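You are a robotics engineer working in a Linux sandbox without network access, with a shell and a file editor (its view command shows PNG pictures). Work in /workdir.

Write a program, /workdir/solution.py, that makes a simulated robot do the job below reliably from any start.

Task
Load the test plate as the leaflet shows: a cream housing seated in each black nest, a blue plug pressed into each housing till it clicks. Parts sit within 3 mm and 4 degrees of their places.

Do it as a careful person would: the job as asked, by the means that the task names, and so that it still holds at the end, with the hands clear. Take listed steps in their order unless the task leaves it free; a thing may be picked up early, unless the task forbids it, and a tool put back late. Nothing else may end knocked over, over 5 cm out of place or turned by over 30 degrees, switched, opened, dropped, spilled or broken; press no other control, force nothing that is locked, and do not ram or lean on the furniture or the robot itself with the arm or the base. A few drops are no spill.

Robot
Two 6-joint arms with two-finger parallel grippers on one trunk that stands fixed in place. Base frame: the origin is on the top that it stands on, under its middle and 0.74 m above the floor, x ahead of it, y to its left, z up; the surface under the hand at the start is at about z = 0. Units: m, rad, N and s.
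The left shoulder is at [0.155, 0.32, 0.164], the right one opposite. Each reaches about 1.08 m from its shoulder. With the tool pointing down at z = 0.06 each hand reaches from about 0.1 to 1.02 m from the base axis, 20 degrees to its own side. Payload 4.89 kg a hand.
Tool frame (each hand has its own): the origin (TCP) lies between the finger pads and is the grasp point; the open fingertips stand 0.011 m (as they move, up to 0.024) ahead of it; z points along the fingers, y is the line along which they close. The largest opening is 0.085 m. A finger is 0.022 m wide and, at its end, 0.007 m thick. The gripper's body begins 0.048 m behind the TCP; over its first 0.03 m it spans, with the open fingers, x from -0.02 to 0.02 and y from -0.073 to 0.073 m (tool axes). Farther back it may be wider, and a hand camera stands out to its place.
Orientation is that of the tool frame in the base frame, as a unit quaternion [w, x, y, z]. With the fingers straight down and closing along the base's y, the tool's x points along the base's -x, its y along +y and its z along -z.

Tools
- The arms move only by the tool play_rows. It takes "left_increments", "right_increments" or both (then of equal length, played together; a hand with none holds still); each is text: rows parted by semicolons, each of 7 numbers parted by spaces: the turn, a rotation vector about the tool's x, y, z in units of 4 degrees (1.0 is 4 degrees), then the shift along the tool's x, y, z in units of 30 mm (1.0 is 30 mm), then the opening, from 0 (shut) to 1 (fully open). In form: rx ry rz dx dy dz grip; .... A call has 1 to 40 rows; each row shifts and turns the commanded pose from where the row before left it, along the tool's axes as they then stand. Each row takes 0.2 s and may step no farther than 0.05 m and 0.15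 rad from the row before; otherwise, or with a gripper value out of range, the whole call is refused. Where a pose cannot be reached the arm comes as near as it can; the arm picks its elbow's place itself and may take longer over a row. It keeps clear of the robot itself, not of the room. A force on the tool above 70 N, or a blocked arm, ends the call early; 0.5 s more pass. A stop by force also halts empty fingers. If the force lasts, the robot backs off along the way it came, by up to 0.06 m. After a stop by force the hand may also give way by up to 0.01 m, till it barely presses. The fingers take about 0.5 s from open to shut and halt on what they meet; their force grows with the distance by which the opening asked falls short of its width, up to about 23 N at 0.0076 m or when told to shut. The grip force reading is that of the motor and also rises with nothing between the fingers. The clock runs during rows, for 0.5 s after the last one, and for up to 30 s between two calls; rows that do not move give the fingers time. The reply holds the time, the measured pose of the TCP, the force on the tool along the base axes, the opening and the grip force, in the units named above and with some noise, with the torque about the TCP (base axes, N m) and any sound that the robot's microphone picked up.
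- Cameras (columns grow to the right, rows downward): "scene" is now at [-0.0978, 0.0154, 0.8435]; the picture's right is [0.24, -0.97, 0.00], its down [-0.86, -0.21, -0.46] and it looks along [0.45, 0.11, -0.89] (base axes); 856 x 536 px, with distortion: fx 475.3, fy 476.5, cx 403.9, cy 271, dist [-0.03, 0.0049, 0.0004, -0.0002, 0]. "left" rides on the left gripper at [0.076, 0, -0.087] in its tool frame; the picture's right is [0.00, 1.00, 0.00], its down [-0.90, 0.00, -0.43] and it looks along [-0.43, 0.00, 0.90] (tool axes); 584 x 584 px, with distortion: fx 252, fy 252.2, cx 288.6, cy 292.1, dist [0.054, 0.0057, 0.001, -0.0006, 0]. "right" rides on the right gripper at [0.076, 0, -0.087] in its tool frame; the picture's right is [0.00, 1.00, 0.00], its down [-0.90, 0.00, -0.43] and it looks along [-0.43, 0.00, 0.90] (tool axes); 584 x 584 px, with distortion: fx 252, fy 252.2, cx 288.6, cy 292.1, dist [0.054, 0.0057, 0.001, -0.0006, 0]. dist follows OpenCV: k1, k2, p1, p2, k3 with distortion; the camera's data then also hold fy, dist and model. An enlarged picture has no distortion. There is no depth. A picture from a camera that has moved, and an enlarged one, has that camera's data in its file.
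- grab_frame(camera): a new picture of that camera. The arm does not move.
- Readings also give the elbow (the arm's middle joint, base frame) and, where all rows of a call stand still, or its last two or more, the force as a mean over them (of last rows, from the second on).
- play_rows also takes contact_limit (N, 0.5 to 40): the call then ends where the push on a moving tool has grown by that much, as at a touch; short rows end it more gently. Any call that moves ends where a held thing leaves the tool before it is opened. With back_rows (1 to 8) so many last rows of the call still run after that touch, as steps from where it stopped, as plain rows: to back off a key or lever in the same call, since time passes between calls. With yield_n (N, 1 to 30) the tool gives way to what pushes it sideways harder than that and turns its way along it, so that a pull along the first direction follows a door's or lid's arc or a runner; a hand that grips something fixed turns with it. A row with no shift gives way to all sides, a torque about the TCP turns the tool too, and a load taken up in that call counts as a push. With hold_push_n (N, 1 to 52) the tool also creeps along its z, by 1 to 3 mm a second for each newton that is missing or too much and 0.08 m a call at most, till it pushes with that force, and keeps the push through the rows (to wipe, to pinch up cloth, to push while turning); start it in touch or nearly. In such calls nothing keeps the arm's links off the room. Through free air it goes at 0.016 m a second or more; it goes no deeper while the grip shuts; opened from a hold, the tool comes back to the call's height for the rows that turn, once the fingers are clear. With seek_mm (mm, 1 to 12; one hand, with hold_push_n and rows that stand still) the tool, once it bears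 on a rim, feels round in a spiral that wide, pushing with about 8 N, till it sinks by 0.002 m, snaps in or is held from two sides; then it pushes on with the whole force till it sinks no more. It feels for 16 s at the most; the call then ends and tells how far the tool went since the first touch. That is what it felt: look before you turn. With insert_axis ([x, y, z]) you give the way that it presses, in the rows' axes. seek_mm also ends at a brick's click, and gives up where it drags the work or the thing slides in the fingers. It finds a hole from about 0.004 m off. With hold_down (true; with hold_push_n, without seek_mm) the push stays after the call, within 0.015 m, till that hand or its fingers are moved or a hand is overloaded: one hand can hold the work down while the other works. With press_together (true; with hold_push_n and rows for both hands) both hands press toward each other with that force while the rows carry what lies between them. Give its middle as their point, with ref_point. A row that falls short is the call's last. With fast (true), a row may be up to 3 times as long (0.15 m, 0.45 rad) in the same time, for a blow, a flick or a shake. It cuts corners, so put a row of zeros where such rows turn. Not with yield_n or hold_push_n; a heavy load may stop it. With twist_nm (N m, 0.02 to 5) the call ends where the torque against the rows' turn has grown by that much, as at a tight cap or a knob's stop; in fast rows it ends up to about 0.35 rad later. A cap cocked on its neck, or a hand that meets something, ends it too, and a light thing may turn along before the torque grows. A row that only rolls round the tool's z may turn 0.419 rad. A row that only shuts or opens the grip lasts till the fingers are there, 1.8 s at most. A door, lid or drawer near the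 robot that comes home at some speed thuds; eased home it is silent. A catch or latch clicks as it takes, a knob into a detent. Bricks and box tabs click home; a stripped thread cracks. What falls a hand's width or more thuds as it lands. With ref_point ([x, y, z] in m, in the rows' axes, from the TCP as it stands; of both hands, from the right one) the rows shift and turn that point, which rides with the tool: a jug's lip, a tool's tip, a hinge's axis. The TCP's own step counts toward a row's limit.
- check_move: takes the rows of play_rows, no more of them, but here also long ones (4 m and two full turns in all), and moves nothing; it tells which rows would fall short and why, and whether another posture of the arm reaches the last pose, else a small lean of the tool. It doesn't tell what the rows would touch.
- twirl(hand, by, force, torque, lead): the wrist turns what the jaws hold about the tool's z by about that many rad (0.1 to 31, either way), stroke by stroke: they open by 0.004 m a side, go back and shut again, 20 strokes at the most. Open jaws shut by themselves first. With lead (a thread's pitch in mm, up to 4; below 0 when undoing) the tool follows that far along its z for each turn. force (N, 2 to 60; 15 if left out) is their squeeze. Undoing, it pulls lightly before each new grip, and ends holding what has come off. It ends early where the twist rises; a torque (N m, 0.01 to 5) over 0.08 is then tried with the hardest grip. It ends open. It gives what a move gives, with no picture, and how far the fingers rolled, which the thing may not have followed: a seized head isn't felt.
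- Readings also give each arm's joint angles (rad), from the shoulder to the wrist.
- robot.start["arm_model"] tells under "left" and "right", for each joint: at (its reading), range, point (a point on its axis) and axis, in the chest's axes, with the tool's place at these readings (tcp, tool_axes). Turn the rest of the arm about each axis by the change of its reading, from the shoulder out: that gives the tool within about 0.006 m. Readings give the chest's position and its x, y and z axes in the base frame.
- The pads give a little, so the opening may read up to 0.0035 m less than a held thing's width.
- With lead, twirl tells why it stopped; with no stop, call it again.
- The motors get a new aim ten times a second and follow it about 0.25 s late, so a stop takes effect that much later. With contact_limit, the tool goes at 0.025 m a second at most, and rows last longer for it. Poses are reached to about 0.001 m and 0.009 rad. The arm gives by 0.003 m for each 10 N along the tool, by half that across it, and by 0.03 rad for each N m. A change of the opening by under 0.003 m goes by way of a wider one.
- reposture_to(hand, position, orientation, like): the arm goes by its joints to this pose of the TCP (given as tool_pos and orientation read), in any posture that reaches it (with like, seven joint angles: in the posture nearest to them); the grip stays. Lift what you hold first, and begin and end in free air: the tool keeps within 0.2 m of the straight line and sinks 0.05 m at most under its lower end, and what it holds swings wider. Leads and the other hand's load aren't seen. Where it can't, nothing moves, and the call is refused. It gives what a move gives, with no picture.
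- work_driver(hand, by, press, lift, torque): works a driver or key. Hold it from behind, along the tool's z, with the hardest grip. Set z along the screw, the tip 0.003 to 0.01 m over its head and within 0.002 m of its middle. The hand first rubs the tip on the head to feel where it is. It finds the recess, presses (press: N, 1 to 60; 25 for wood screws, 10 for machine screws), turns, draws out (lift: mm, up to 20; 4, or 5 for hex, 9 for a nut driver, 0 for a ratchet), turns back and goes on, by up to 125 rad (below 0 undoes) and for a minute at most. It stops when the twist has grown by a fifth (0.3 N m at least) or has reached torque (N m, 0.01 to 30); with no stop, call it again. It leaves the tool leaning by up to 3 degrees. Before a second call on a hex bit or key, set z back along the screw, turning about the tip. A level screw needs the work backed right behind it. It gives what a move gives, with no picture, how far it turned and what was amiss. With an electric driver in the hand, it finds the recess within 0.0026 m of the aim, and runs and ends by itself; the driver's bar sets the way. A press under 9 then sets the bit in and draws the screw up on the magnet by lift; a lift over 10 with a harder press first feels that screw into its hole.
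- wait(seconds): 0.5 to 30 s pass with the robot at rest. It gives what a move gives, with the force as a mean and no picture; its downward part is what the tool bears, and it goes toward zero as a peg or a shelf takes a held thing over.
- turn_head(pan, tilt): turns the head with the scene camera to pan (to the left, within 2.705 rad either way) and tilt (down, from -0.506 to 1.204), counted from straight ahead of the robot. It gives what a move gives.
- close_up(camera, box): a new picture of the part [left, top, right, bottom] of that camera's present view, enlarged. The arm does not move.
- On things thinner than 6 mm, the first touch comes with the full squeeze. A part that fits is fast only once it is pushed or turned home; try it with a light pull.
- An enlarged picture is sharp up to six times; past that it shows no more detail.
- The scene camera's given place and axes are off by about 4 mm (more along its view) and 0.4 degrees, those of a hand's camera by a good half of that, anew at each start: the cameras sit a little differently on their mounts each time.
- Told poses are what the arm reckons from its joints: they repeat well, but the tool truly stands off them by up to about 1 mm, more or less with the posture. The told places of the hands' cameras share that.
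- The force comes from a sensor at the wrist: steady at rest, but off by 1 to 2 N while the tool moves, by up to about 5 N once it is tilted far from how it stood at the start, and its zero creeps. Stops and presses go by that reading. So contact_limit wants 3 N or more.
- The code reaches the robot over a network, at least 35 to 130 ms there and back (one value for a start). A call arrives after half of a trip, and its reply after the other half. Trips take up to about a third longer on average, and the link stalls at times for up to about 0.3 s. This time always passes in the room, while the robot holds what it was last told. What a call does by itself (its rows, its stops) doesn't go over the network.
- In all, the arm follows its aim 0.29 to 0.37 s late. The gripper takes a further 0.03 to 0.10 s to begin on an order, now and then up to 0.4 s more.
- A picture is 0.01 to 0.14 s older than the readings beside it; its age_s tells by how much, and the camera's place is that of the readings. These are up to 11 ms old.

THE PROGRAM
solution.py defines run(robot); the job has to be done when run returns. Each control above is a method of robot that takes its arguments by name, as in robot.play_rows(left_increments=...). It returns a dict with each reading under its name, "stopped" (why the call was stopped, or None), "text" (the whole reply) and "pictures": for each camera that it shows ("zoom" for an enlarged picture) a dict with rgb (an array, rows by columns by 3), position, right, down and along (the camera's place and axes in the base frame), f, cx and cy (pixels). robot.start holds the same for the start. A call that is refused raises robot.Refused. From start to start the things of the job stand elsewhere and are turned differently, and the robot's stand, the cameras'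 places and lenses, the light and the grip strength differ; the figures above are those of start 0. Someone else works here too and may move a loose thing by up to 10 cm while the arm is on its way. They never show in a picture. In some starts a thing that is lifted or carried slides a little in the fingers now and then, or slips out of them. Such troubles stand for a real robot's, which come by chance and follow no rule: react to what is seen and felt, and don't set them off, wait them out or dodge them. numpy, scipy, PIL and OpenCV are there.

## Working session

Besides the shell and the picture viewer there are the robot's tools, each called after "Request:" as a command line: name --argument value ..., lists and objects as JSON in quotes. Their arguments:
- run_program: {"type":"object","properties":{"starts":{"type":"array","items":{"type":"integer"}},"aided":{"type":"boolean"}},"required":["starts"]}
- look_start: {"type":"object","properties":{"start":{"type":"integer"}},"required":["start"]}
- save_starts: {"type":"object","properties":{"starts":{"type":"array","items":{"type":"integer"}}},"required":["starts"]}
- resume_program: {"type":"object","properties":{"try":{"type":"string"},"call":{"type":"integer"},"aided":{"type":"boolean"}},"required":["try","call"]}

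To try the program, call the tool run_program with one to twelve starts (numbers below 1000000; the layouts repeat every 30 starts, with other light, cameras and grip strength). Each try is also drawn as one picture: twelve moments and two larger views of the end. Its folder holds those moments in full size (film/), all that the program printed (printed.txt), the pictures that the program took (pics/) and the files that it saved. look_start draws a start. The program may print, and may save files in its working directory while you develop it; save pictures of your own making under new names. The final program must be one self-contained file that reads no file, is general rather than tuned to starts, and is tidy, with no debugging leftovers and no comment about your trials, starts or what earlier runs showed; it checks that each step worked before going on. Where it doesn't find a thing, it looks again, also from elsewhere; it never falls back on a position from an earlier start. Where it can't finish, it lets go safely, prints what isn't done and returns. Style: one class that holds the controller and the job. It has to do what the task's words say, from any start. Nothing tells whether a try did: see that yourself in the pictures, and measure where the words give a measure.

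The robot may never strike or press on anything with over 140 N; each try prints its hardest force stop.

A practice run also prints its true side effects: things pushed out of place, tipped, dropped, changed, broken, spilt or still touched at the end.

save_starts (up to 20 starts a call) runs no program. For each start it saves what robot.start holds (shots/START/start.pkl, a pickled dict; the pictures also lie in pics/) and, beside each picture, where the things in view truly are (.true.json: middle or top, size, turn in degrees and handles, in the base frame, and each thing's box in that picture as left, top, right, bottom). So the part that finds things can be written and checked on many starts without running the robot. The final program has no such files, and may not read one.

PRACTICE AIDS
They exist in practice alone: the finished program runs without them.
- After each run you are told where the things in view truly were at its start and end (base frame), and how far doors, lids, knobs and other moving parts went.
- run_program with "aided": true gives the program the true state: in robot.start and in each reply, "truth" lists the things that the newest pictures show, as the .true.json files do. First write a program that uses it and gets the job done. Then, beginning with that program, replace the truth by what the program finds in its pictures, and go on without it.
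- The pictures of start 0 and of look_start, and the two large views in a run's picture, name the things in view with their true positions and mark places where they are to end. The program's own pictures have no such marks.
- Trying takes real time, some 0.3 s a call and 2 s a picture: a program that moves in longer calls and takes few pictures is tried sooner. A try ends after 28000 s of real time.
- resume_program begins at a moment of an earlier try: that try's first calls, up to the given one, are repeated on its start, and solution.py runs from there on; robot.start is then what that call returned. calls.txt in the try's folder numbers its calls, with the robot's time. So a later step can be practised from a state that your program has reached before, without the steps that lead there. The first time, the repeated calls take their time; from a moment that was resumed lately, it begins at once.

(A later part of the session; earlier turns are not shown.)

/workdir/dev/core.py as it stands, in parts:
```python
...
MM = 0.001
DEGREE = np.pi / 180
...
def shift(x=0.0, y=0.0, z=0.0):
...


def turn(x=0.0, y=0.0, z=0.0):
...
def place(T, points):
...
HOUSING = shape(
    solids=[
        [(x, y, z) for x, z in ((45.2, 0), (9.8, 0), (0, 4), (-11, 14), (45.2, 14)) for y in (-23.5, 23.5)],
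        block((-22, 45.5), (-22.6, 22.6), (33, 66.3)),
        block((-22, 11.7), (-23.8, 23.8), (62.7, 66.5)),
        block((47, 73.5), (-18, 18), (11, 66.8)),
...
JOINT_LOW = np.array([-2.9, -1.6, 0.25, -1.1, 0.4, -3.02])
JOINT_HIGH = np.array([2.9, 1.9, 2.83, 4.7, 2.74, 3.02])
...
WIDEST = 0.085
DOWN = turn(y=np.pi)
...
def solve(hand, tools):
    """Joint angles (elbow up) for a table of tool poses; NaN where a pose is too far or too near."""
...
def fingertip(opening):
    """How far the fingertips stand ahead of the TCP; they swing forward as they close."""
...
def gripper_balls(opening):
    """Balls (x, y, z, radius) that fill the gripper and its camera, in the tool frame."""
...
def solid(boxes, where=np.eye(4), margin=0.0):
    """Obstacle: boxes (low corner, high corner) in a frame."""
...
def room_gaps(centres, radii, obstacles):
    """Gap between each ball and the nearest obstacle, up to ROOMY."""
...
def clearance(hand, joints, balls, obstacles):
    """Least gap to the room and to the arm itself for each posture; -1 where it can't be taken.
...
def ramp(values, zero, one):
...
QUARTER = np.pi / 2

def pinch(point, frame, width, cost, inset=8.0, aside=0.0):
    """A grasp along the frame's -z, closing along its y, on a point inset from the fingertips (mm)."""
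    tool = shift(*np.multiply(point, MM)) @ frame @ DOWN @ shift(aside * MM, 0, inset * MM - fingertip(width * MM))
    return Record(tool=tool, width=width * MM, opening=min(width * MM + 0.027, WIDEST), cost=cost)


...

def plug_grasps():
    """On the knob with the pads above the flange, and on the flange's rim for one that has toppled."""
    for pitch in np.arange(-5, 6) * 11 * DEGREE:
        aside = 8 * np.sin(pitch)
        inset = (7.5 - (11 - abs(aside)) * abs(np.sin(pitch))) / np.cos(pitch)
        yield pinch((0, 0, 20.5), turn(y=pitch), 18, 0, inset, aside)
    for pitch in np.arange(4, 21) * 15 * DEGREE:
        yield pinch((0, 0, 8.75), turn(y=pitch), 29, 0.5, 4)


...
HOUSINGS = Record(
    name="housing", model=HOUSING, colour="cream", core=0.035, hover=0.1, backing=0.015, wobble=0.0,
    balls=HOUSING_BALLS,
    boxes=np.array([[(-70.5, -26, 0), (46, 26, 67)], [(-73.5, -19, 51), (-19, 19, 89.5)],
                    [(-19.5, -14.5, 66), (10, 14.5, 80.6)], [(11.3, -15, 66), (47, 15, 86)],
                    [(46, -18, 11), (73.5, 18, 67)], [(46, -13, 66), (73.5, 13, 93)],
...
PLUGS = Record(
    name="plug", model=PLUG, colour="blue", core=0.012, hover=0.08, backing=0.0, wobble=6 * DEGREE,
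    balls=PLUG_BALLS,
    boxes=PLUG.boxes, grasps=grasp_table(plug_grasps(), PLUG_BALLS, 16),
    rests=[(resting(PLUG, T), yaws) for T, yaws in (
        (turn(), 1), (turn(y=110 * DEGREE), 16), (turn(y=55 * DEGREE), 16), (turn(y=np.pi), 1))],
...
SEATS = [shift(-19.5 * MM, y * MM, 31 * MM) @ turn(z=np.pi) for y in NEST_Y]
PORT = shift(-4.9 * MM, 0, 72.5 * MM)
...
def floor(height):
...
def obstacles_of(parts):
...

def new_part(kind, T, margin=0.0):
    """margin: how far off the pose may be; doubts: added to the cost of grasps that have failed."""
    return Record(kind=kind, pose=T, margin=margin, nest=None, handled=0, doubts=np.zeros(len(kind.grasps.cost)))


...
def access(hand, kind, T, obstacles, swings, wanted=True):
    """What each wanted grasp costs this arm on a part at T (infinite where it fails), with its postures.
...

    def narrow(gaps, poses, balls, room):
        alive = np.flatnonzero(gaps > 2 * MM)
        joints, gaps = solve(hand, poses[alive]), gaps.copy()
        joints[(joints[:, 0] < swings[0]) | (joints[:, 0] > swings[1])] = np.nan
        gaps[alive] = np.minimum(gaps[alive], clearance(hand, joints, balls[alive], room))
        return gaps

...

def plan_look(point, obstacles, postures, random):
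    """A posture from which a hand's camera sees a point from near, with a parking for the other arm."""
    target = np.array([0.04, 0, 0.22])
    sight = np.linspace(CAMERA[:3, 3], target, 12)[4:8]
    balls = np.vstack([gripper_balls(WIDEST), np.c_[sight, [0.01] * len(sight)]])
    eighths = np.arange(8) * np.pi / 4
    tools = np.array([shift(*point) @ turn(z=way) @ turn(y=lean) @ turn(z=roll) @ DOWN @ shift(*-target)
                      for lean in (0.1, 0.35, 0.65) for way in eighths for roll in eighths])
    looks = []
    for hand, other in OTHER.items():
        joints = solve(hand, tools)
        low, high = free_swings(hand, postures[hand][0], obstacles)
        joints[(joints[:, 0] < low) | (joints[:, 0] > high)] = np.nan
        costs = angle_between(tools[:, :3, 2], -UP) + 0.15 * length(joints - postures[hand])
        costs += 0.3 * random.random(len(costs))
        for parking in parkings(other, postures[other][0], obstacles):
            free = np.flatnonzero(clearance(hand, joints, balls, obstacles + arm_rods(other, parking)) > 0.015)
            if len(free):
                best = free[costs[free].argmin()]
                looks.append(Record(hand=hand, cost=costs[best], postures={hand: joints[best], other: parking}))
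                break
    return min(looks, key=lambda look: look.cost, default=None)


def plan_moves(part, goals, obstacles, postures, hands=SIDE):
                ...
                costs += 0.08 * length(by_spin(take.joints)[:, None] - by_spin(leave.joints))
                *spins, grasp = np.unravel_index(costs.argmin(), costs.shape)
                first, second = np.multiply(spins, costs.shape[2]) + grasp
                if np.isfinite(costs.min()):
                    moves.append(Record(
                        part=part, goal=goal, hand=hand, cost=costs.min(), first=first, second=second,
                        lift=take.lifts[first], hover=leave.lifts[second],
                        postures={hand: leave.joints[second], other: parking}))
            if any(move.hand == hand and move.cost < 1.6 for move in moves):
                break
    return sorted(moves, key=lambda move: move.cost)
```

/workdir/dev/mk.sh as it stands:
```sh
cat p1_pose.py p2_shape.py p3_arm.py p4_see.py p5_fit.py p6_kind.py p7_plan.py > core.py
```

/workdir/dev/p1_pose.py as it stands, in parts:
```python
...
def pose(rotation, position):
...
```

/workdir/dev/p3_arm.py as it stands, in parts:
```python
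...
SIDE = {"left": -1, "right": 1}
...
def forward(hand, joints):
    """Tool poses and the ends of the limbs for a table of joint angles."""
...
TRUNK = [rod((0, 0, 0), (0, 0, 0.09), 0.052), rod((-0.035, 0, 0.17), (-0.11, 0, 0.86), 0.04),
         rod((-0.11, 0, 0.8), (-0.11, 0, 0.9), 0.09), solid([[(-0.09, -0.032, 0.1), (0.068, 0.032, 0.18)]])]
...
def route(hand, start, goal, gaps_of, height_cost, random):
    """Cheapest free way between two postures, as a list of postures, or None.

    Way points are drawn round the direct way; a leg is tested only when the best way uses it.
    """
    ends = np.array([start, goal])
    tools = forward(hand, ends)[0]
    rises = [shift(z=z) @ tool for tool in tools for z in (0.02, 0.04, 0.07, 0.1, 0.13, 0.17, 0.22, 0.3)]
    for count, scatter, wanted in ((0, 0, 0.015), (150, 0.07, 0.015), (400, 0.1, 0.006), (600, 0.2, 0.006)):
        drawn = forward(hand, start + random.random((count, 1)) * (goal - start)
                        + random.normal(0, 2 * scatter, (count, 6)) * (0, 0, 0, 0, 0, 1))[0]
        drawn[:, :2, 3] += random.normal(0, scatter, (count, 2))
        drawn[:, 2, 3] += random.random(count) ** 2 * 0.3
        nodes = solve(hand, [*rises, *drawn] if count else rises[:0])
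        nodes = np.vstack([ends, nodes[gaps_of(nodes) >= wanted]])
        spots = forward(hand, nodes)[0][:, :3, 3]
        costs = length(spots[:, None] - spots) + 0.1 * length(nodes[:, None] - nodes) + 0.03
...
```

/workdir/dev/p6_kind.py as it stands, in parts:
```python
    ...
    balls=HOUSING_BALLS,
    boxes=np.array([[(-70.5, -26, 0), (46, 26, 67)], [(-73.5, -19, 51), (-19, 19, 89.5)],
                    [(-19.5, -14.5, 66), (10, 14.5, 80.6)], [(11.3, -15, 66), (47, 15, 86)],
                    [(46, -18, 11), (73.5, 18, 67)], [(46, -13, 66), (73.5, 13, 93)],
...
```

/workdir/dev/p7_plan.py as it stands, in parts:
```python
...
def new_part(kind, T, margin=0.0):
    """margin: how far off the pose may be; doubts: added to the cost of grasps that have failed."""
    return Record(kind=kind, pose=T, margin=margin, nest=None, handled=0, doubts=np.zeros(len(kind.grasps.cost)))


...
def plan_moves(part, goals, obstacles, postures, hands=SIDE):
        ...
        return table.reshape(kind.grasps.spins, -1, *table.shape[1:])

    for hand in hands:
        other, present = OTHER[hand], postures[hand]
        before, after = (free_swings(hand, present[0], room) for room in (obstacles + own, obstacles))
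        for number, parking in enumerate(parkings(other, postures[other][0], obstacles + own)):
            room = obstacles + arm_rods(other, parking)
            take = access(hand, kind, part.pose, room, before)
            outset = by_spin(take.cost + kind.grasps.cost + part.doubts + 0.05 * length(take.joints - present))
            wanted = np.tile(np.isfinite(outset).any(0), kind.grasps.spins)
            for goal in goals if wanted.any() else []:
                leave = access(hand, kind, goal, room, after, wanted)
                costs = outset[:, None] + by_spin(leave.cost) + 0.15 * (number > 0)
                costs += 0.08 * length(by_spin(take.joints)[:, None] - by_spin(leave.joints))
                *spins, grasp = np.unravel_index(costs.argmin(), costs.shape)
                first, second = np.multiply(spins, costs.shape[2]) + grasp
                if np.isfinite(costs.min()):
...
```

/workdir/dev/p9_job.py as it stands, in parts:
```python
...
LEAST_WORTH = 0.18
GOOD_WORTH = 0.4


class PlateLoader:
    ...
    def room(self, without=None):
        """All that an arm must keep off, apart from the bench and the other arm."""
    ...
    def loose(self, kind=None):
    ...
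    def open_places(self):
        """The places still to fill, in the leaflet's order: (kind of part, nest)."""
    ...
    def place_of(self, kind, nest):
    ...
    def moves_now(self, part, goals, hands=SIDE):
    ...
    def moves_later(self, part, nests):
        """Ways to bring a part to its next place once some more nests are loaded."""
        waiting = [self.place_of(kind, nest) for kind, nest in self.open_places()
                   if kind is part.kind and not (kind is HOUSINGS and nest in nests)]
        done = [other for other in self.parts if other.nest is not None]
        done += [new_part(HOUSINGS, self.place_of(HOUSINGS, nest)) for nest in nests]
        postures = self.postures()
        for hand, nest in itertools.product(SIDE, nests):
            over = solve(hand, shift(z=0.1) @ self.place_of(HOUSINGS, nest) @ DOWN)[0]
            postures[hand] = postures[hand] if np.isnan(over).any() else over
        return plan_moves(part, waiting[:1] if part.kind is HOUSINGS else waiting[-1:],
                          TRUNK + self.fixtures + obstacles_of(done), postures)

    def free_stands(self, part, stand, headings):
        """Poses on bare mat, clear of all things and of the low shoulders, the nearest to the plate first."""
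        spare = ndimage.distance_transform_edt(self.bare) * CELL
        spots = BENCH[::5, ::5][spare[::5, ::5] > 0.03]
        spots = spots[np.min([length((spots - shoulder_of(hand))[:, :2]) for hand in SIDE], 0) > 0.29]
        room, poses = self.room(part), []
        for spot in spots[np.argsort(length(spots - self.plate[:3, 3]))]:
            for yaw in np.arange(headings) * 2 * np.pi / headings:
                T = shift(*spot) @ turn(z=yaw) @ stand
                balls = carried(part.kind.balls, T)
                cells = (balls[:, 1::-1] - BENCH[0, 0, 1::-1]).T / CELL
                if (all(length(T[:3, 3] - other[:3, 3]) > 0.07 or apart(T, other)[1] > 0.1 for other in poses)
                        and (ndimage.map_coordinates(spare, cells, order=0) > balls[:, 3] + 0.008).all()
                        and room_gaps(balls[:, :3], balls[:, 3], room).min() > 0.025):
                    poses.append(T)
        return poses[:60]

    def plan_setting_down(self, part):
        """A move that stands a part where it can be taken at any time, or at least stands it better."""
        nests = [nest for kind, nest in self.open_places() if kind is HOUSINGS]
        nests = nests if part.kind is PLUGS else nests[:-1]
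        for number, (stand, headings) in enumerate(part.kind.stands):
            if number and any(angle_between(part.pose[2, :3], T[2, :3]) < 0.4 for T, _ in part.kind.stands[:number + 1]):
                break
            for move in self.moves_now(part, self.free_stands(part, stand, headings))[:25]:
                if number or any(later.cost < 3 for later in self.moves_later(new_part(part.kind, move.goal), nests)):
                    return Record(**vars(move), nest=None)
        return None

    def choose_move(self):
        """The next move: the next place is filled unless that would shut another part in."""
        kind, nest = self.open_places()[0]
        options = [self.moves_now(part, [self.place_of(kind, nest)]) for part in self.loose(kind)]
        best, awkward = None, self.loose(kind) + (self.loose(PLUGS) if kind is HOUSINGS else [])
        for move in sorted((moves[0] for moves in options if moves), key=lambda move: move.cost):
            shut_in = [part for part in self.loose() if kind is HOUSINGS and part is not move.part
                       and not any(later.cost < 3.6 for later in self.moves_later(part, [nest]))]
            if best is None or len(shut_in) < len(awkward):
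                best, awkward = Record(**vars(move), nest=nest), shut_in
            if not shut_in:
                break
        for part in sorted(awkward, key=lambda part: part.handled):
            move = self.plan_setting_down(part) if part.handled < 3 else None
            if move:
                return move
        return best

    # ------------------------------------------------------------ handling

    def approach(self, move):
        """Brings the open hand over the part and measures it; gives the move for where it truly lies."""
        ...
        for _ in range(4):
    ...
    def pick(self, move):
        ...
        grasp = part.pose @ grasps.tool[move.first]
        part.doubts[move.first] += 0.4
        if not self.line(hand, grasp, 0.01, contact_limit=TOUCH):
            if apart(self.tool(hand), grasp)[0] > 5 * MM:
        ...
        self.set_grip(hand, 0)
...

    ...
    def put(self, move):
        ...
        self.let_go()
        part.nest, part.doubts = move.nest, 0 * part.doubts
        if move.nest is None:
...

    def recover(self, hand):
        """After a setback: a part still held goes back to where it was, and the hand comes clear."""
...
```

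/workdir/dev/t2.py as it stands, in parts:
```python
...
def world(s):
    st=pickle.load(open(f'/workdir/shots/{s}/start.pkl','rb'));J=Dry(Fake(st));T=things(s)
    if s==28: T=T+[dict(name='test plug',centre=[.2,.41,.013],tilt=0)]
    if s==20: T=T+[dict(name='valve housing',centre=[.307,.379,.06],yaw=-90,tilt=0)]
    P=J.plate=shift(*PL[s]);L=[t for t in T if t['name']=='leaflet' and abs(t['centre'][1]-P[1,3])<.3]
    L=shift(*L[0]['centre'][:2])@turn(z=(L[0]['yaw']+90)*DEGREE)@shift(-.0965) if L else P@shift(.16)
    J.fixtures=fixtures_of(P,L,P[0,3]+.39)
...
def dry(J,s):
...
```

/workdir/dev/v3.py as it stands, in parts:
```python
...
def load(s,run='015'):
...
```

```bash
cd /workdir/dev; python - <<'E'
import pickle,glob
from core import *
for d in sorted(glob.glob('../runs/01[25]*')):
    try: L=pickle.load(open(d+'/log.pkl','rb'))
    except: continue
    T={(t['name'],tuple(t['centre']),t['yaw']) for l in L for t in l['truth'] if t['name'] in('leaflet',) or (t['name']=='test plug' and '58' in d)}
    print(d,int(d.split('start')[1])%30,[t[1:] for t in T if t[1][1]>-.1])
E
python - <<'E'
s=open('/workdir/dev/p6_kind.py').read()
i=s.index('def pinch');j=s.index('def plug_grasps')
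s=s[:i]+'''def pinch(point, frame, width, cost, spare=27.0, inset=8.0, aside=0.0):
    """A grasp along the frame's -z, closing along its y, on a point inset from the fingertips (mm)."""
    tool = shift(*np.multiply(point, MM)) @ frame @ DOWN @ shift(aside * MM, 0, inset * MM - fingertip(width * MM))
    return Record(tool=tool, width=width * MM, opening=min((width + spare) * MM, WIDEST), cost=cost)


def fits_round(grasp, model):
    """Whether the gripper has room round the part, both open and shut."""
    def gap(opening):
        balls = gripper_balls(opening)
        return room_gaps(place(grasp.tool, balls[:, :3]), balls[:, 3], [solid(model.boxes)]).min()
    return gap(grasp.opening) > 2 * MM and gap(grasp.width) > -2.5 * MM


def housing_grasps():
    """Across the flat sides from any way round, and from foot to tube for one that lies on its side.

    For narrow places there are grasps from above all along the housing, with the hand only just open.
    """
    sides = [(6, 42), (-8, 42), (20, 42), (6, 52), (-12, 54), (30, 52), (36, 40), (10, 26), (-35, 26), (-50, 26)]
    for pitch, flip in itertools.product(np.arange(24) * 15 * DEGREE, (0, np.pi)):
        frame = turn(y=pitch) @ turn(z=flip)
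        across = [pinch((x, 0, z), frame, 51, np.hypot(x - 6, z - 42) / 60) for x, z in sides]
        along = [pinch((x, 0, 51.5), turn(x=QUARTER) @ frame, 74, 0.5) for x in (-28, -40)]
        yield from [grasp for grasp in across if fits_round(grasp, HOUSING)][:3]
        yield from [grasp for grasp in along if fits_round(grasp, HOUSING)][:1]
    for x, flip in itertools.product(np.arange(-58, 67, 4), (0, np.pi)):
        z, width = (33, 51) if x < -20 else (48, 51) if x < 44 else (60, 36)
        grasp = pinch((x, 0, z), turn(z=flip), width, 0.6 + abs(x - 6) / 60, 13)
        if fits_round(grasp, HOUSING):
            yield grasp


'''+s[j:]
s=s.replace("18, 0, inset, aside)","18, 0, 27, inset, aside)").replace("29, 0.5, 4)","29, 0.5, 20, 4)")
open('/workdir/dev/p6_kind.py','w').write(s)
s=open('/workdir/dev/p7_plan.py').read()
i=s.index('    def narrow(');j=s.index('def new_part') if 0 else s.index('def plan_look')
s=s[:i]+'''    def tested(cost, poses, balls, room):
        alive = np.flatnonzero(np.isfinite(cost))
        joints, cost = solve(hand, poses[alive]), cost.copy()
        joints[(joints[:, 0] < swings[0]) | (joints[:, 0] > swings[1])] = np.nan
        gaps = clearance(hand, joints, balls[alive], room)
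        cost[alive] += np.where(gaps > 2 * MM, 0.1 * ramp(gaps, 0.025, 0) ** 2, np.inf)
        return cost

    joints = np.nan_to_num(solve(hand, tools))
    strain = np.maximum(0.25 - np.minimum(joints - JOINT_LOW, JOINT_HIGH - joints), 0).sum(1)
    cost = np.where(wanted & (lean < 63 * DEGREE), 1.2 * lean ** 2 + 0.4 * lean + 2 * strain, np.inf)
    cost = tested(cost, tools, grasps.shut, obstacles + [floor(0)])
    cost = tested(cost, tools, grasps.shut[:, -1:], [solid(kind.boxes, T)])
    for back in np.linspace(0, kind.hover, 4):
        cost = tested(cost, tools @ shift(z=-back), grasps.open, obstacles + [floor(0)])
    cost = tested(cost, shift(z=0.025) @ tools, grasps.shut, obstacles)
    raised = shift(z=0.025) @ T @ shift(x=kind.backing) @ grasps.tool
    lifts = np.array([shift(z=0.03) @ raised, raised @ shift(z=-0.04), shift(z=0.11) @ tools])
    costs = np.array([tested(cost + 0.1 * number, lift, grasps.loaded, obstacles + [floor(0.02)])
                      for number, lift in enumerate(lifts)])
    return Record(cost=costs.min(0), joints=joints, lifts=lifts[costs.argmin(0), np.arange(len(tools))])


'''+s[j:]
s=s.replace("move.cost < 1.6","move.cost < 1.3")
open('/workdir/dev/p7_plan.py','w').write(s)
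s=open('/workdir/dev/p9_job.py').read()
s=s.replace("None, self.loose(kind) + (self.loose(PLUGS) if kind is HOUSINGS else [])","None, self.loose(kind)")
s=s.replace('''        room, poses = self.room(part), []''','''        room, poses = self.room(part), [part.pose]''').replace("return poses[:60]","return poses[1:61]")
open('/workdir/dev/p9_job.py','w').write(s)
E
sh mk.sh
```

```text
../runs/012_start36 6 [((0.594, 0.497, 0.133), -88.0)]
../runs/012_start38 8 [((0.632, 0.15, 0.133), -90.0)]
../runs/012_start40 10 [((0.599, 0.07, 0.133), -82.0)]
../runs/012_start43 13 [((0.623, 0.113, 0.133), -90.0), ((0.64, 0.106, 0.133), -94.0)]
../runs/012_start44 14 [((0.561, 0.477, 0.133), -86.0)]
../runs/012_start46 16 [((0.63, 0.194, 0.133), -90.0)]
../runs/015_start30 0 [((0.527, 0.042, 0.133), -90.0)]
../runs/015_start38 8 [((0.632, 0.15, 0.133), -90.0)]
../runs/015_start41 11 []
../runs/015_start44 14 [((0.561, 0.477, 0.133), -86.0)]
../runs/015_start46 16 [((0.63, 0.194, 0.133), -90.0)]
../runs/015_start51 21 [((0.633, 0.143, 0.133), -90.0)]
../runs/015_start58 28 [((0.476, 0.518, 0.013), -166.0), ((0.449, 0.38, 0.013), -67.0), ((0.198, 0.445, 0.013), 154.0)]
../runs/015_start59 29 []
```

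```bash
cd /workdir/dev; python - <<'E'
s=open('t2.py').read()
s=s.replace("[.2,.41,.013]","[.198,.445,.013]").replace("    if s==20: T=T+[dict(name='valve housing',centre=[.307,.379,.06],yaw=-90,tilt=0)]\n","    for k,c,y in ((6,(.594,.497),-88),(14,(.561,.477),-86)):\n        if s==k: T=T+[dict(name='leaflet',centre=[*c,.133],yaw=y)]\n").replace("else P@shift(.16)","else P@shift(.18,.06)")
open('t2.py','w').write(s)
E
export OMP_NUM_THREADS=1; (python t2.py 0 2 4 6 10 13 14 > a.log 2>&1 &  python t2.py 15 17 20 21 22 23 28 29 > b.log 2>&1; wait); cat a.log b.log
```

```text
0 Rh(104,216)>0:0/0.5 Lh(489,418)>1:7/0.4 Rh(307,367)>2:0/0.3 Rp(361,-152)>0:11/0.5 Rp(158,-5)>1:11/0.7 Lp(103,20)>2:22/1.2 348 26
2 Lh(284,797)>0:0/0.3 Lh(381,798)>1:0/0.3 Lh(127,666)>2:6/0.6 Lp(530,290)>0:11/0.6 Lp(456,344)>1:11/0.6 Rp(218,363)>2:22/1.7 !!no free way for the right arm 225 25
4 Lh(44,686)>(560, 100):6/0.5 Lh(229,657)>0:15/0.8 Lh(326,648)>1:0/0.6 Lh(560,100)>2:0/0.3 Lp(492,170)>0:22/1.1 Rp(396,245)>1:11/0.7 Rp(133,260)>2:11/0.8 361 36
6 Rh(175,552)>(40, 120):49/3.9 Lh(221,727)>0:0/0.3 Lh(415,729)>1:0/0.3 Lh(40,120)>2:0/0.5 Lp(489,234)>0:11/0.6 Lp(441,337)>1:16/0.8 Rp(145,258)>2:11/0.7 370 36
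10 Rh(355,419)>0:0/0.4 Rh(185,328)>1:6/0.7 Lh(452,421)>2:0/0.3 Lp(332,-132)>0:11/0.5 Lp(125,-117)>1:11/0.5 Rp(77,56)>2:22/1.3 303 15
13 Rh(389,366)>0:0/0.3 Rh(482,341)>1:0/0.3 Rh(137,278)>2:4/1.3 Rp(163,-122)>0:11/0.5 Rp(489,-88)>1:11/0.5 Lp(148,-195)>2:11/0.5 294 16
14 Lh(188,650)>(480, 180):0/0.6 Lh(92,661)>0:15/0.8 Lh(480,180)>1:0/0.7 Lh(408,432)>2:0/1.8 Lp(417,320)>0:22/1.0 Lp(447,53)>1:11/0.7 Rp(79,198)>2:11/0.8 317 33
15 Lh(160,643)>0:15/0.7 Lh(534,706)>1:0/0.6 Lh(412,369)>2:0/2.1 Lp(431,165)>0:22/1.0 Lp(91,134)>1:11/0.6 Rp(71,201)>2:11/0.8 283 20
17 Lh(348,714)>0:0/0.4 Rp(212,419)>(180, 140):11/0.8 Lh(444,722)>1:0/0.4 NONE 203 22
20 Rh(404,379)>0:0/0.2 Rh(168,226)>1:11/0.6 Rh(480,173)>2:0/1.7 Rp(385,-175)>0:11/0.5 Rp(463,-115)>1:2/0.6 Rp(245,-157)>2:11/0.5 274 22
21 Lh(429,404)>0:0/0.3 Rh(332,401)>1:0/0.3 Rh(477,207)>2:0/1.8 Rp(481,-15)>0:11/0.6 Rp(231,-188)>1:10/0.6 Lp(102,15)>2:22/1.1 325 20
22 Lh(108,637)>(480, 140):15/1.0 Lh(203,652)>0:15/0.9 Lh(299,667)>1:0/0.6 Lh(480,140)>2:0/0.2 Lp(121,139)>0:22/1.0 Lp(405,392)>1:11/0.7 Rp(116,261)>2:11/0.8 333 31
23 Rh(290,425)>0:0/0.3 Rh(130,186)>1:0/0.4 Lh(387,418)>2:0/0.3 Lp(482,-174)>0:11/0.6 Lp(446,42)>1:11/0.6 Lp(74,-50)>2:33/1.7 294 15
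28 Lh(254,796)>0:0/0.3 Lh(351,793)>1:0/0.2 Lp(198,445)>(480, 320):22/1.6 Lh(66,724)>2:21/1.1 Lp(480,320)>0:11/0.5 Lp(476,518)>1:11/0.5 Lp(449,380)>2:11/0.7 307 14
29 Lh(138,805)>0:6/0.2 Lh(327,815)>1:0/0.3 Lh(424,807)>2:0/0.3 Lp(441,491)>0:16/0.8 Lp(148,518)>1:33/2.0 NONE 199 14
```

```bash
cd /workdir/dev; cat > t3.py <<'E'
exec(open('t2.py').read().split("if __name__")[0])
J=world(0);H=new_part(HOUSINGS,J.plate@SEATS[1],.001);g=PLUGS.grasps
a=access('right',PLUGS,H.pose@PORT,TRUNK+J.fixtures+obstacles_of([H]),(-2,2))
np.set_printoptions(precision=2,suppress=True,linewidth=200)
print(a.cost.reshape(16,-1)[:,:11])
T=H.pose@PORT@g.tool[5]
for b in (g.shut[5],g.open[5]):
    gp=room_gaps(place(T,b[:,:3]),b[:,3],obstacles_of([H]));print(gp.min(),b[gp.argmin()]*1000)
E
python t3.py
```

```text
[[ inf 1.13 0.74 0.45 0.25  inf  inf 0.46 0.73  inf  inf]
 [ inf  inf  inf  inf  inf  inf  inf  inf 0.78 1.17  inf]
 [ inf  inf  inf  inf  inf  inf  inf  inf  inf  inf  inf]
 [ inf  inf  inf  inf  inf  inf  inf  inf  inf  inf  inf]
 [ inf  inf  inf  inf  inf  inf  inf  inf  inf  inf  inf]
 [ inf  inf  inf  inf  inf  inf  inf  inf  inf  inf  inf]
 [ inf  inf  inf  inf  inf  inf  inf  inf  inf  inf  inf]
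 [ inf 1.2  0.8   inf  inf  inf  inf  inf  inf  inf  inf]
 [ inf  inf 0.73 0.46  inf  inf 0.25 0.45 0.74 1.13  inf]
 [ inf 1.17 0.78  inf  inf  inf  inf  inf  inf  inf  inf]
 [ inf  inf  inf  inf  inf  inf  inf  inf  inf  inf  inf]
 [ inf  inf  inf  inf  inf  inf  inf  inf  inf  inf  inf]
 [ inf  inf  inf  inf  inf  inf  inf  inf  inf  inf  inf]
 [ inf  inf  inf  inf  inf  inf  inf  inf  inf  inf  inf]
 [ inf  inf  inf  inf  inf  inf  inf  inf  inf  inf  inf]
 [ inf  inf  inf  inf  inf  inf  inf  inf 0.8  1.22  inf]]
0.0017999999999999757 [ 7.5  12.6  20.81  3.8 ]
0.005100864120092248 [ 7.5  26.1  18.39  3.8 ]
```

```bash
cd /workdir/dev; python - <<'E'
s=open('p6_kind.py').read()
s=s.replace("[(-73.5, -19, 51), (-19, 19, 89.5)],\n                    [(-19.5, -14.5, 66), (10, 14.5, 80.6)]","[(-73.5, -19, 51), (-27, 19, 89.5)],\n                    [(-27, -14.5, 66), (10, 14.5, 80.6)]")
open('p6_kind.py','w').write(s)
s=open('p3_arm.py').read()
s=s.replace('''    rises = [shift(z=z) @ tool for tool in tools for z in (0.02, 0.04, 0.07, 0.1, 0.13, 0.17, 0.22, 0.3)]
''','''    rises = [T for tool in tools for z in (0.02, 0.04, 0.07, 0.1, 0.13, 0.17, 0.22, 0.3)
             for T in (shift(z=z) @ tool, tool @ shift(z=-z), shift(z=z / 2) @ tool @ shift(z=-z))]
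''')
open('p3_arm.py','w').write(s)
s=open('p7_plan.py').read()
s=s.replace("doubts=np.zeros(len(kind.grasps.cost)))","doubts=dict.fromkeys(SIDE, 0.0))").replace("part.doubts +","part.doubts[hand] +").replace("move.cost < 1.3","move.cost < 0.9")
open('p7_plan.py','w').write(s)
s=open('p9_job.py').read()
i=s.index('    def choose_move');j=s.index('    # ------------------------------------------------------------ handling')
s=s[:i]+'''    def choose_move(self):
        """The next move: it fills the next place, unless that would shut in a part that is still loose."""
        kind, nest = self.open_places()[0]
        best, least, shut_in = None, np.inf, self.loose(kind)
        for part in self.loose(kind):
            for move in self.moves_now(part, [self.place_of(kind, nest)])[:1]:
                others = [other for other in self.loose() if other is not part and kind is HOUSINGS]
                later = [min([later.cost for later in self.moves_later(other, [nest])] + [5]) for other in others]
                if move.cost + sum(later) < least:
                    best, least = Record(**vars(move), nest=nest), move.cost + sum(later)
                    shut_in = [other for other, cost in zip(others, later) if cost > AWKWARD]
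        for part in sorted(shut_in, key=lambda part: part.handled):
            move = self.plan_setting_down(part) if part.handled < 3 else None
            if move:
                return move
        return best

'''+s[j:]
s=s.replace("later.cost < 3 for","later.cost < AWKWARD - 0.6 for").replace("GOOD_WORTH = 0.4\n","GOOD_WORTH = 0.4\nAWKWARD = 2.4\n")
s=s.replace("new_part(HOUSINGS, self.place_of(HOUSINGS, nest)) for","new_part(HOUSINGS, self.place_of(HOUSINGS, nest), 1.5 * MM) for")
s=s.replace("        part.doubts[move.first] += 0.4\n","")
s=s.replace("part.nest, part.doubts = move.nest, 0 * part.doubts","part.nest, part.doubts = move.nest, dict.fromkeys(SIDE, 0.0)")
s=s.replace('''                if move:
                    self.recover(move.hand)''','''                if move:
                    doubt = 0.4 * self.random.random(len(move.part.kind.grasps.cost))
                    doubt[move.first] += 0.3
                    move.part.doubts[move.hand] += doubt
                    self.recover(move.hand)''')
open('p9_job.py','w').write(s)
E
sh mk.sh; export OMP_NUM_THREADS=1; (python t2.py 0 1 2 3 4 5 6 7 8 9 10 11 12 13 14 > a.log 2>&1 &  python t2.py 15 16 17 18 19 20 21 22 23 24 25 26 27 28 29 > b.log 2>&1; wait); cat a.log b.log
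```

```text
0 Rh(104,216)>0:0/0.5 Lh(489,418)>1:7/0.4 Rh(307,367)>2:0/0.3 Rp(361,-152)>0:0/0.3 Lp(158,-5)>1:0/0.4 Lp(103,20)>2:22/1.1 348 44
1 Rh(179,219)>0:0/0.3 Rh(218,420)>1:15/1.0 Lh(412,411)>2:0/0.3 Lp(187,-180)>0:0/0.3 Lp(138,-71)>1:0/0.3 Lp(544,-173)>2:0/0.3 274 33
2 Lh(127,666)>0:6/0.4 Lh(284,797)>1:0/0.3 Lh(381,798)>2:0/0.3 Lp(530,290)>0:0/0.3 Lp(456,344)>1:0/0.4 Rp(218,363)>2:11/0.9 !!no free way for the right arm 225 30
3 Rh(162,237)>0:0/0.4 Lh(364,364)>1:0/0.4 Lh(461,368)>2:0/0.2 Lp(422,-217)>0:2/0.3 Rp(497,-21)>1:0/0.4 Rp(482,97)>2:0/0.4 287 27
4 Lh(44,686)>(560, 100):6/0.5 !!no free way for the left arm 38 36
5 Lh(226,683)>0:0/0.4 Lh(322,692)>1:0/0.4 Lh(419,701)>2:0/0.2 Lp(513,161)>0:0/0.3 Lp(301,103)>1:0/0.4 Rp(204,369)>2:0/0.7 !!no free way for the right arm 246 45
6 Rh(175,552)>(40, 120):49/3.9 Lh(40,120)>0:0/0.5 Lh(221,727)>1:0/0.3 Lh(415,729)>2:0/0.2 Lp(489,234)>0:0/0.3 Lp(441,337)>1:16/0.8 Rp(145,258)>2:0/0.5 !!no free way for the right arm 315 41
7 Rh(135,212)>0:0/0.4 Rh(284,426)>1:0/0.4 Lh(380,432)>2:0/0.3 Lp(401,-128)>0:0/0.3 Lp(190,-93)>1:0/0.3 Lp(162,62)>2:0/0.4 269 30
8 Rh(186,279)>0:5/0.4 Rh(335,417)>1:0/0.4 Lh(432,417)>2:0/0.3 Lp(310,-130)>0:0/0.3 Lp(141,84)>1:0/0.3 Lp(480,125)>2:0/0.4 264 39
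9 Rh(359,408)>0:0/0.3 Lh(123,260)>1:15/1.1 Lh(456,411)>2:0/0.2 Lp(213,10)>0:0/0.5 Lp(443,81)>1:11/0.6 Lp(244,-69)>2:11/0.6 279 29
10 Rh(185,328)>0:6/0.7 Rh(355,419)>1:0/0.4 Lh(452,421)>2:0/0.3 Lp(332,-132)>0:1/0.3 Lp(125,-117)>1:0/0.3 Lp(77,56)>2:22/1.3 264 33
11 Lh(166,596)>0:15/1.7 Lh(342,727)>1:0/0.4 Lh(439,729)>2:0/0.2 Lp(200,135)>0:0/0.4 Rp(169,287)>1:11/0.8 !!no free way for the right arm 220 43
12 Rh(181,176)>0:0/0.3 Lh(342,440)>1:0/0.5 Lh(439,437)>2:0/0.2 !!no free way for the left arm 134 34
13 Rh(137,278)>0:4/1.3 Lh(482,341)>1:0/0.3 Lh(389,366)>2:0/0.2 Lp(163,-122)>0:0/0.3 Lp(148,-195)>1:0/0.3 Lp(489,-88)>2:0/0.2 298 27
14 Lh(188,650)>(480, 180):0/0.6 Lh(92,661)>0:15/0.8 Lh(408,432)>1:0/1.9 Lh(480,180)>2:0/0.2 Lp(417,320)>0:22/1.0 Lp(447,53)>1:0/0.5 Rp(79,198)>2:0/0.7 313 40
15 Lh(160,643)>0:15/0.7 Lh(534,706)>1:0/0.6 Lh(412,369)>2:0/2.1 Lp(431,165)>0:11/0.9 Rp(91,134)>1:0/0.4 Rp(71,201)>2:11/0.8 295 19
16 Rh(193,290)>0:0/0.3 Lh(348,467)>1:0/0.4 Lh(445,474)>2:0/0.2 Lp(371,-108)>0:1/0.3 Lp(123,41)>1:0/0.4 Lp(471,213)>2:0/0.4 283 24
17 Lh(163,633)>0:6/0.5 Rp(212,419)>(180, 140):11/0.8 Lh(348,714)>1:0/0.5 Lh(444,722)>2:0/0.2 Lp(180,140)>0:0/0.4 Rp(99,246)>1:11/1.0 Lp(454,393)>2:22/1.0 416 46
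18 Rh(153,168)>0:0/0.3 Lh(356,414)>1:0/0.4 Lh(453,412)>2:0/0.2 Lp(195,-51)>0:0/0.3 Lp(147,-127)>1:0/0.3 Rp(108,2)>2:22/1.0 286 26
19 Lh(208,702)>0:0/0.3 Lh(305,700)>1:0/0.4 Lh(402,698)>2:0/0.2 Lp(492,230)>0:0/0.3 Lp(330,228)>1:11/0.5 Rp(208,270)>2:0/0.6 !!no free way for the right arm 237 40
20 Rh(168,226)>0:11/0.6 Rh(480,173)>1:0/1.7 Lh(404,379)>2:0/0.3 Lp(385,-175)>0:0/0.3 Lp(245,-157)>1:0/0.3 Lp(463,-115)>2:13/0.4 291 34
21 Rh(477,207)>0:0/1.7 Rh(332,401)>1:0/0.4 Lh(429,404)>2:0/0.3 Lp(231,-188)>0:1/0.3 Rp(481,-15)>1:0/0.4 Rp(102,15)>2:22/1.0 277 32
22 Lh(108,637)>(480, 140):15/1.0 Lh(203,652)>0:15/0.8 Lh(299,667)>1:0/0.6 Lh(480,140)>2:0/0.2 Lp(121,139)>0:11/0.9 Lp(405,392)>1:11/0.6 Rp(116,261)>2:11/0.8 !!no free way for the right arm 290 83
23 Rh(130,186)>0:0/0.4 Rh(290,425)>1:0/0.4 Lh(387,418)>2:0/0.3 Lp(482,-174)>0:0/0.3 Lp(446,42)>1:11/0.6 Lp(74,-50)>2:33/1.7 290 40
24 Rh(83,148)>0:0/0.3 Rh(340,360)>1:0/0.3 Lh(436,352)>2:0/0.3 Lp(171,-63)>0:0/0.3 Lp(482,-150)>1:0/0.3 Lp(127,-2)>2:11/0.6 267 38
25 Lh(109,650)>0:6/0.5 Lh(305,717)>1:0/0.4 Lh(401,706)>2:0/0.2 Lp(448,401)>0:11/0.6 Rp(196,260)>1:11/0.7 !!no free way for the right arm 190 34
26 Rh(200,240)>0:0/0.4 Rh(256,420)>1:0/0.4 Rh(353,420)>2:0/0.3 Rp(140,70)>0:0/0.3 Lp(507,-147)>1:0/0.3 Lp(441,50)>2:16/0.7 261 19
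27 Rh(192,217)>0:0/0.4 Lh(365,414)>1:0/0.4 Lh(461,423)>2:0/0.2 Lp(345,-169)>0:0/0.3 Lp(98,-88)>1:0/0.4 Lp(324,-96)>2:13/0.4 268 30
28 Lh(66,724)>0:6/0.3 Lh(254,796)>1:0/0.3 Lp(198,445)>(480, 320):22/1.6 Lh(351,793)>2:0/0.3 Lp(480,320)>0:0/0.3 Lp(476,518)>1:11/0.6 Lp(449,380)>2:11/0.6 289 28
29 Lh(138,805)>0:6/0.2 Lh(327,815)>1:0/0.3 Lh(424,807)>2:0/0.3 Lp(441,491)>0:16/0.8 Lp(148,518)>1:33/2.0 NONE 196 14
```

```bash
cd /workdir/dev; cat > t3.py <<'E'
exec(open('t2.py').read().split("if __name__")[0])
np.set_printoptions(precision=2,suppress=True,linewidth=200)
r0=route
def route(hand,start,goal,gaps_of,hc,random):
    t=time.time();w=r0(hand,start,goal,gaps_of,hc,random)
    if w is None:
        print(hand,hc,start,goal,gaps_of(np.array([start,goal]))*1000,forward(hand,np.array([start,goal]))[0][:,:3,3].ravel(),time.time()-t)
        print(np.round(gaps_of(np.linspace(start,goal,30))*1000))
    return w
for s in map(int,sys.argv[1:]): dry(world(s),s)
E
export OMP_NUM_THREADS=1; python t3.py 4 12 19 > a.log & python t3.py 25 11 > b.log; wait; cat a.log b.log
```

```text
left 6 [-2.11 -0.53  2.55  1.99  1.67 -1.28] [0.35 0.32 1.84 2.15 1.57 0.35] [30. 29.] [0.03 0.67 0.12 0.54 0.1  0.11] 24.36376643180847
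[ 30.  30.  30.  30.  30.  10.  -7. -16. -17. -13.  -9. -12. -11.  -8.  -3.  12.  16.  -6. -27. -34. -37. -37. -36. -31. -36. -35. -35. -20.  -3.  29.]
4 Lh(44,686)>(560, 100):6/0.5 !!no free way for the left arm 38 33
left 6 [-0.35 -0.16  2.34  2.18  1.57  1.18] [ 0.66 -0.02  2.14  2.12  1.57  0.66] [30.  13.3] [0.44 0.42 0.12 0.31 0.05 0.14] 16.375460386276245
[ 30.  30.  18.   7.  -4. -12. -14. -17. -20. -24. -28. -24. -16. -20. -14. -24. -29. -40. -35. -44. -35. -28. -23. -18. -20.  -5. -14.  -7.   3.  13.]
12 Rh(181,176)>0:0/0.3 Lh(342,440)>1:0/0.5 Lh(439,437)>2:0/0.2 !!no free way for the left arm 134 36
right -1 [ 0.73 -0.24  0.99  0.76  1.57 -0.  ] [1.17 0.58 1.4  1.99 1.57 1.56] [30.   26.75] [ 0.17 -0.14  0.62  0.21  0.27  0.12] 15.973227500915527
[  30.   30.   30.   30.   30.   30.   18.    4.  -18.  -48.  -75.  -99. -121. -141. -158. -174. -186. -189. -178. -155. -124.  -89.  -50.   -9.   30.   30.   30.   26.   23.   27.]
19 Lh(208,702)>0:0/0.3 Lh(305,700)>1:0/0.4 Lh(402,698)>2:0/0.2 Lp(492,230)>0:0/0.3 Lp(330,228)>1:11/0.5 Rp(208,270)>2:0/0.6 !!no free way for the right arm 237 45
right -1 [ 0.74 -0.24  0.99  0.76  1.57 -0.  ] [ 1.27  0.59  1.4   1.97  1.76 -1.48] [30. 30.] [ 0.17 -0.14  0.62  0.18  0.27  0.12] 14.323589086532593
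[  30.   30.   30.   30.   30.   30.   20.   -2.  -41.  -76. -108. -139. -168. -195. -220. -243. -261. -257. -227. -186. -141.  -94.  -47.   -2.   30.   30.   30.   30.   30.   30.]
25 Lh(109,650)>0:6/0.5 Lh(305,717)>1:0/0.4 Lh(401,706)>2:0/0.2 Lp(448,401)>0:11/0.6 Rp(196,260)>1:11/0.7 !!no free way for the right arm 190 34
right -1 [ 0.72 -0.24  0.99  0.76  1.57 -0.  ] [1.23 0.5  1.6  2.3  1.58 0.06] [30.   25.47] [ 0.17 -0.14  0.62  0.16  0.27  0.12] 14.86820912361145
[  30.   30.   30.   30.   30.   30.   25.   11.  -24.  -55.  -84. -112. -139. -164. -188. -208. -227. -231. -214. -183. -145. -104.  -62.  -18.   27.   30.   30.   30.   30.   25.]
11 Lh(166,596)>0:15/1.7 Lh(342,727)>1:0/0.4 Lh(439,729)>2:0/0.2 Lp(200,135)>0:0/0.4 Rp(169,287)>1:11/0.8 !!no free way for the right arm 220 38
```

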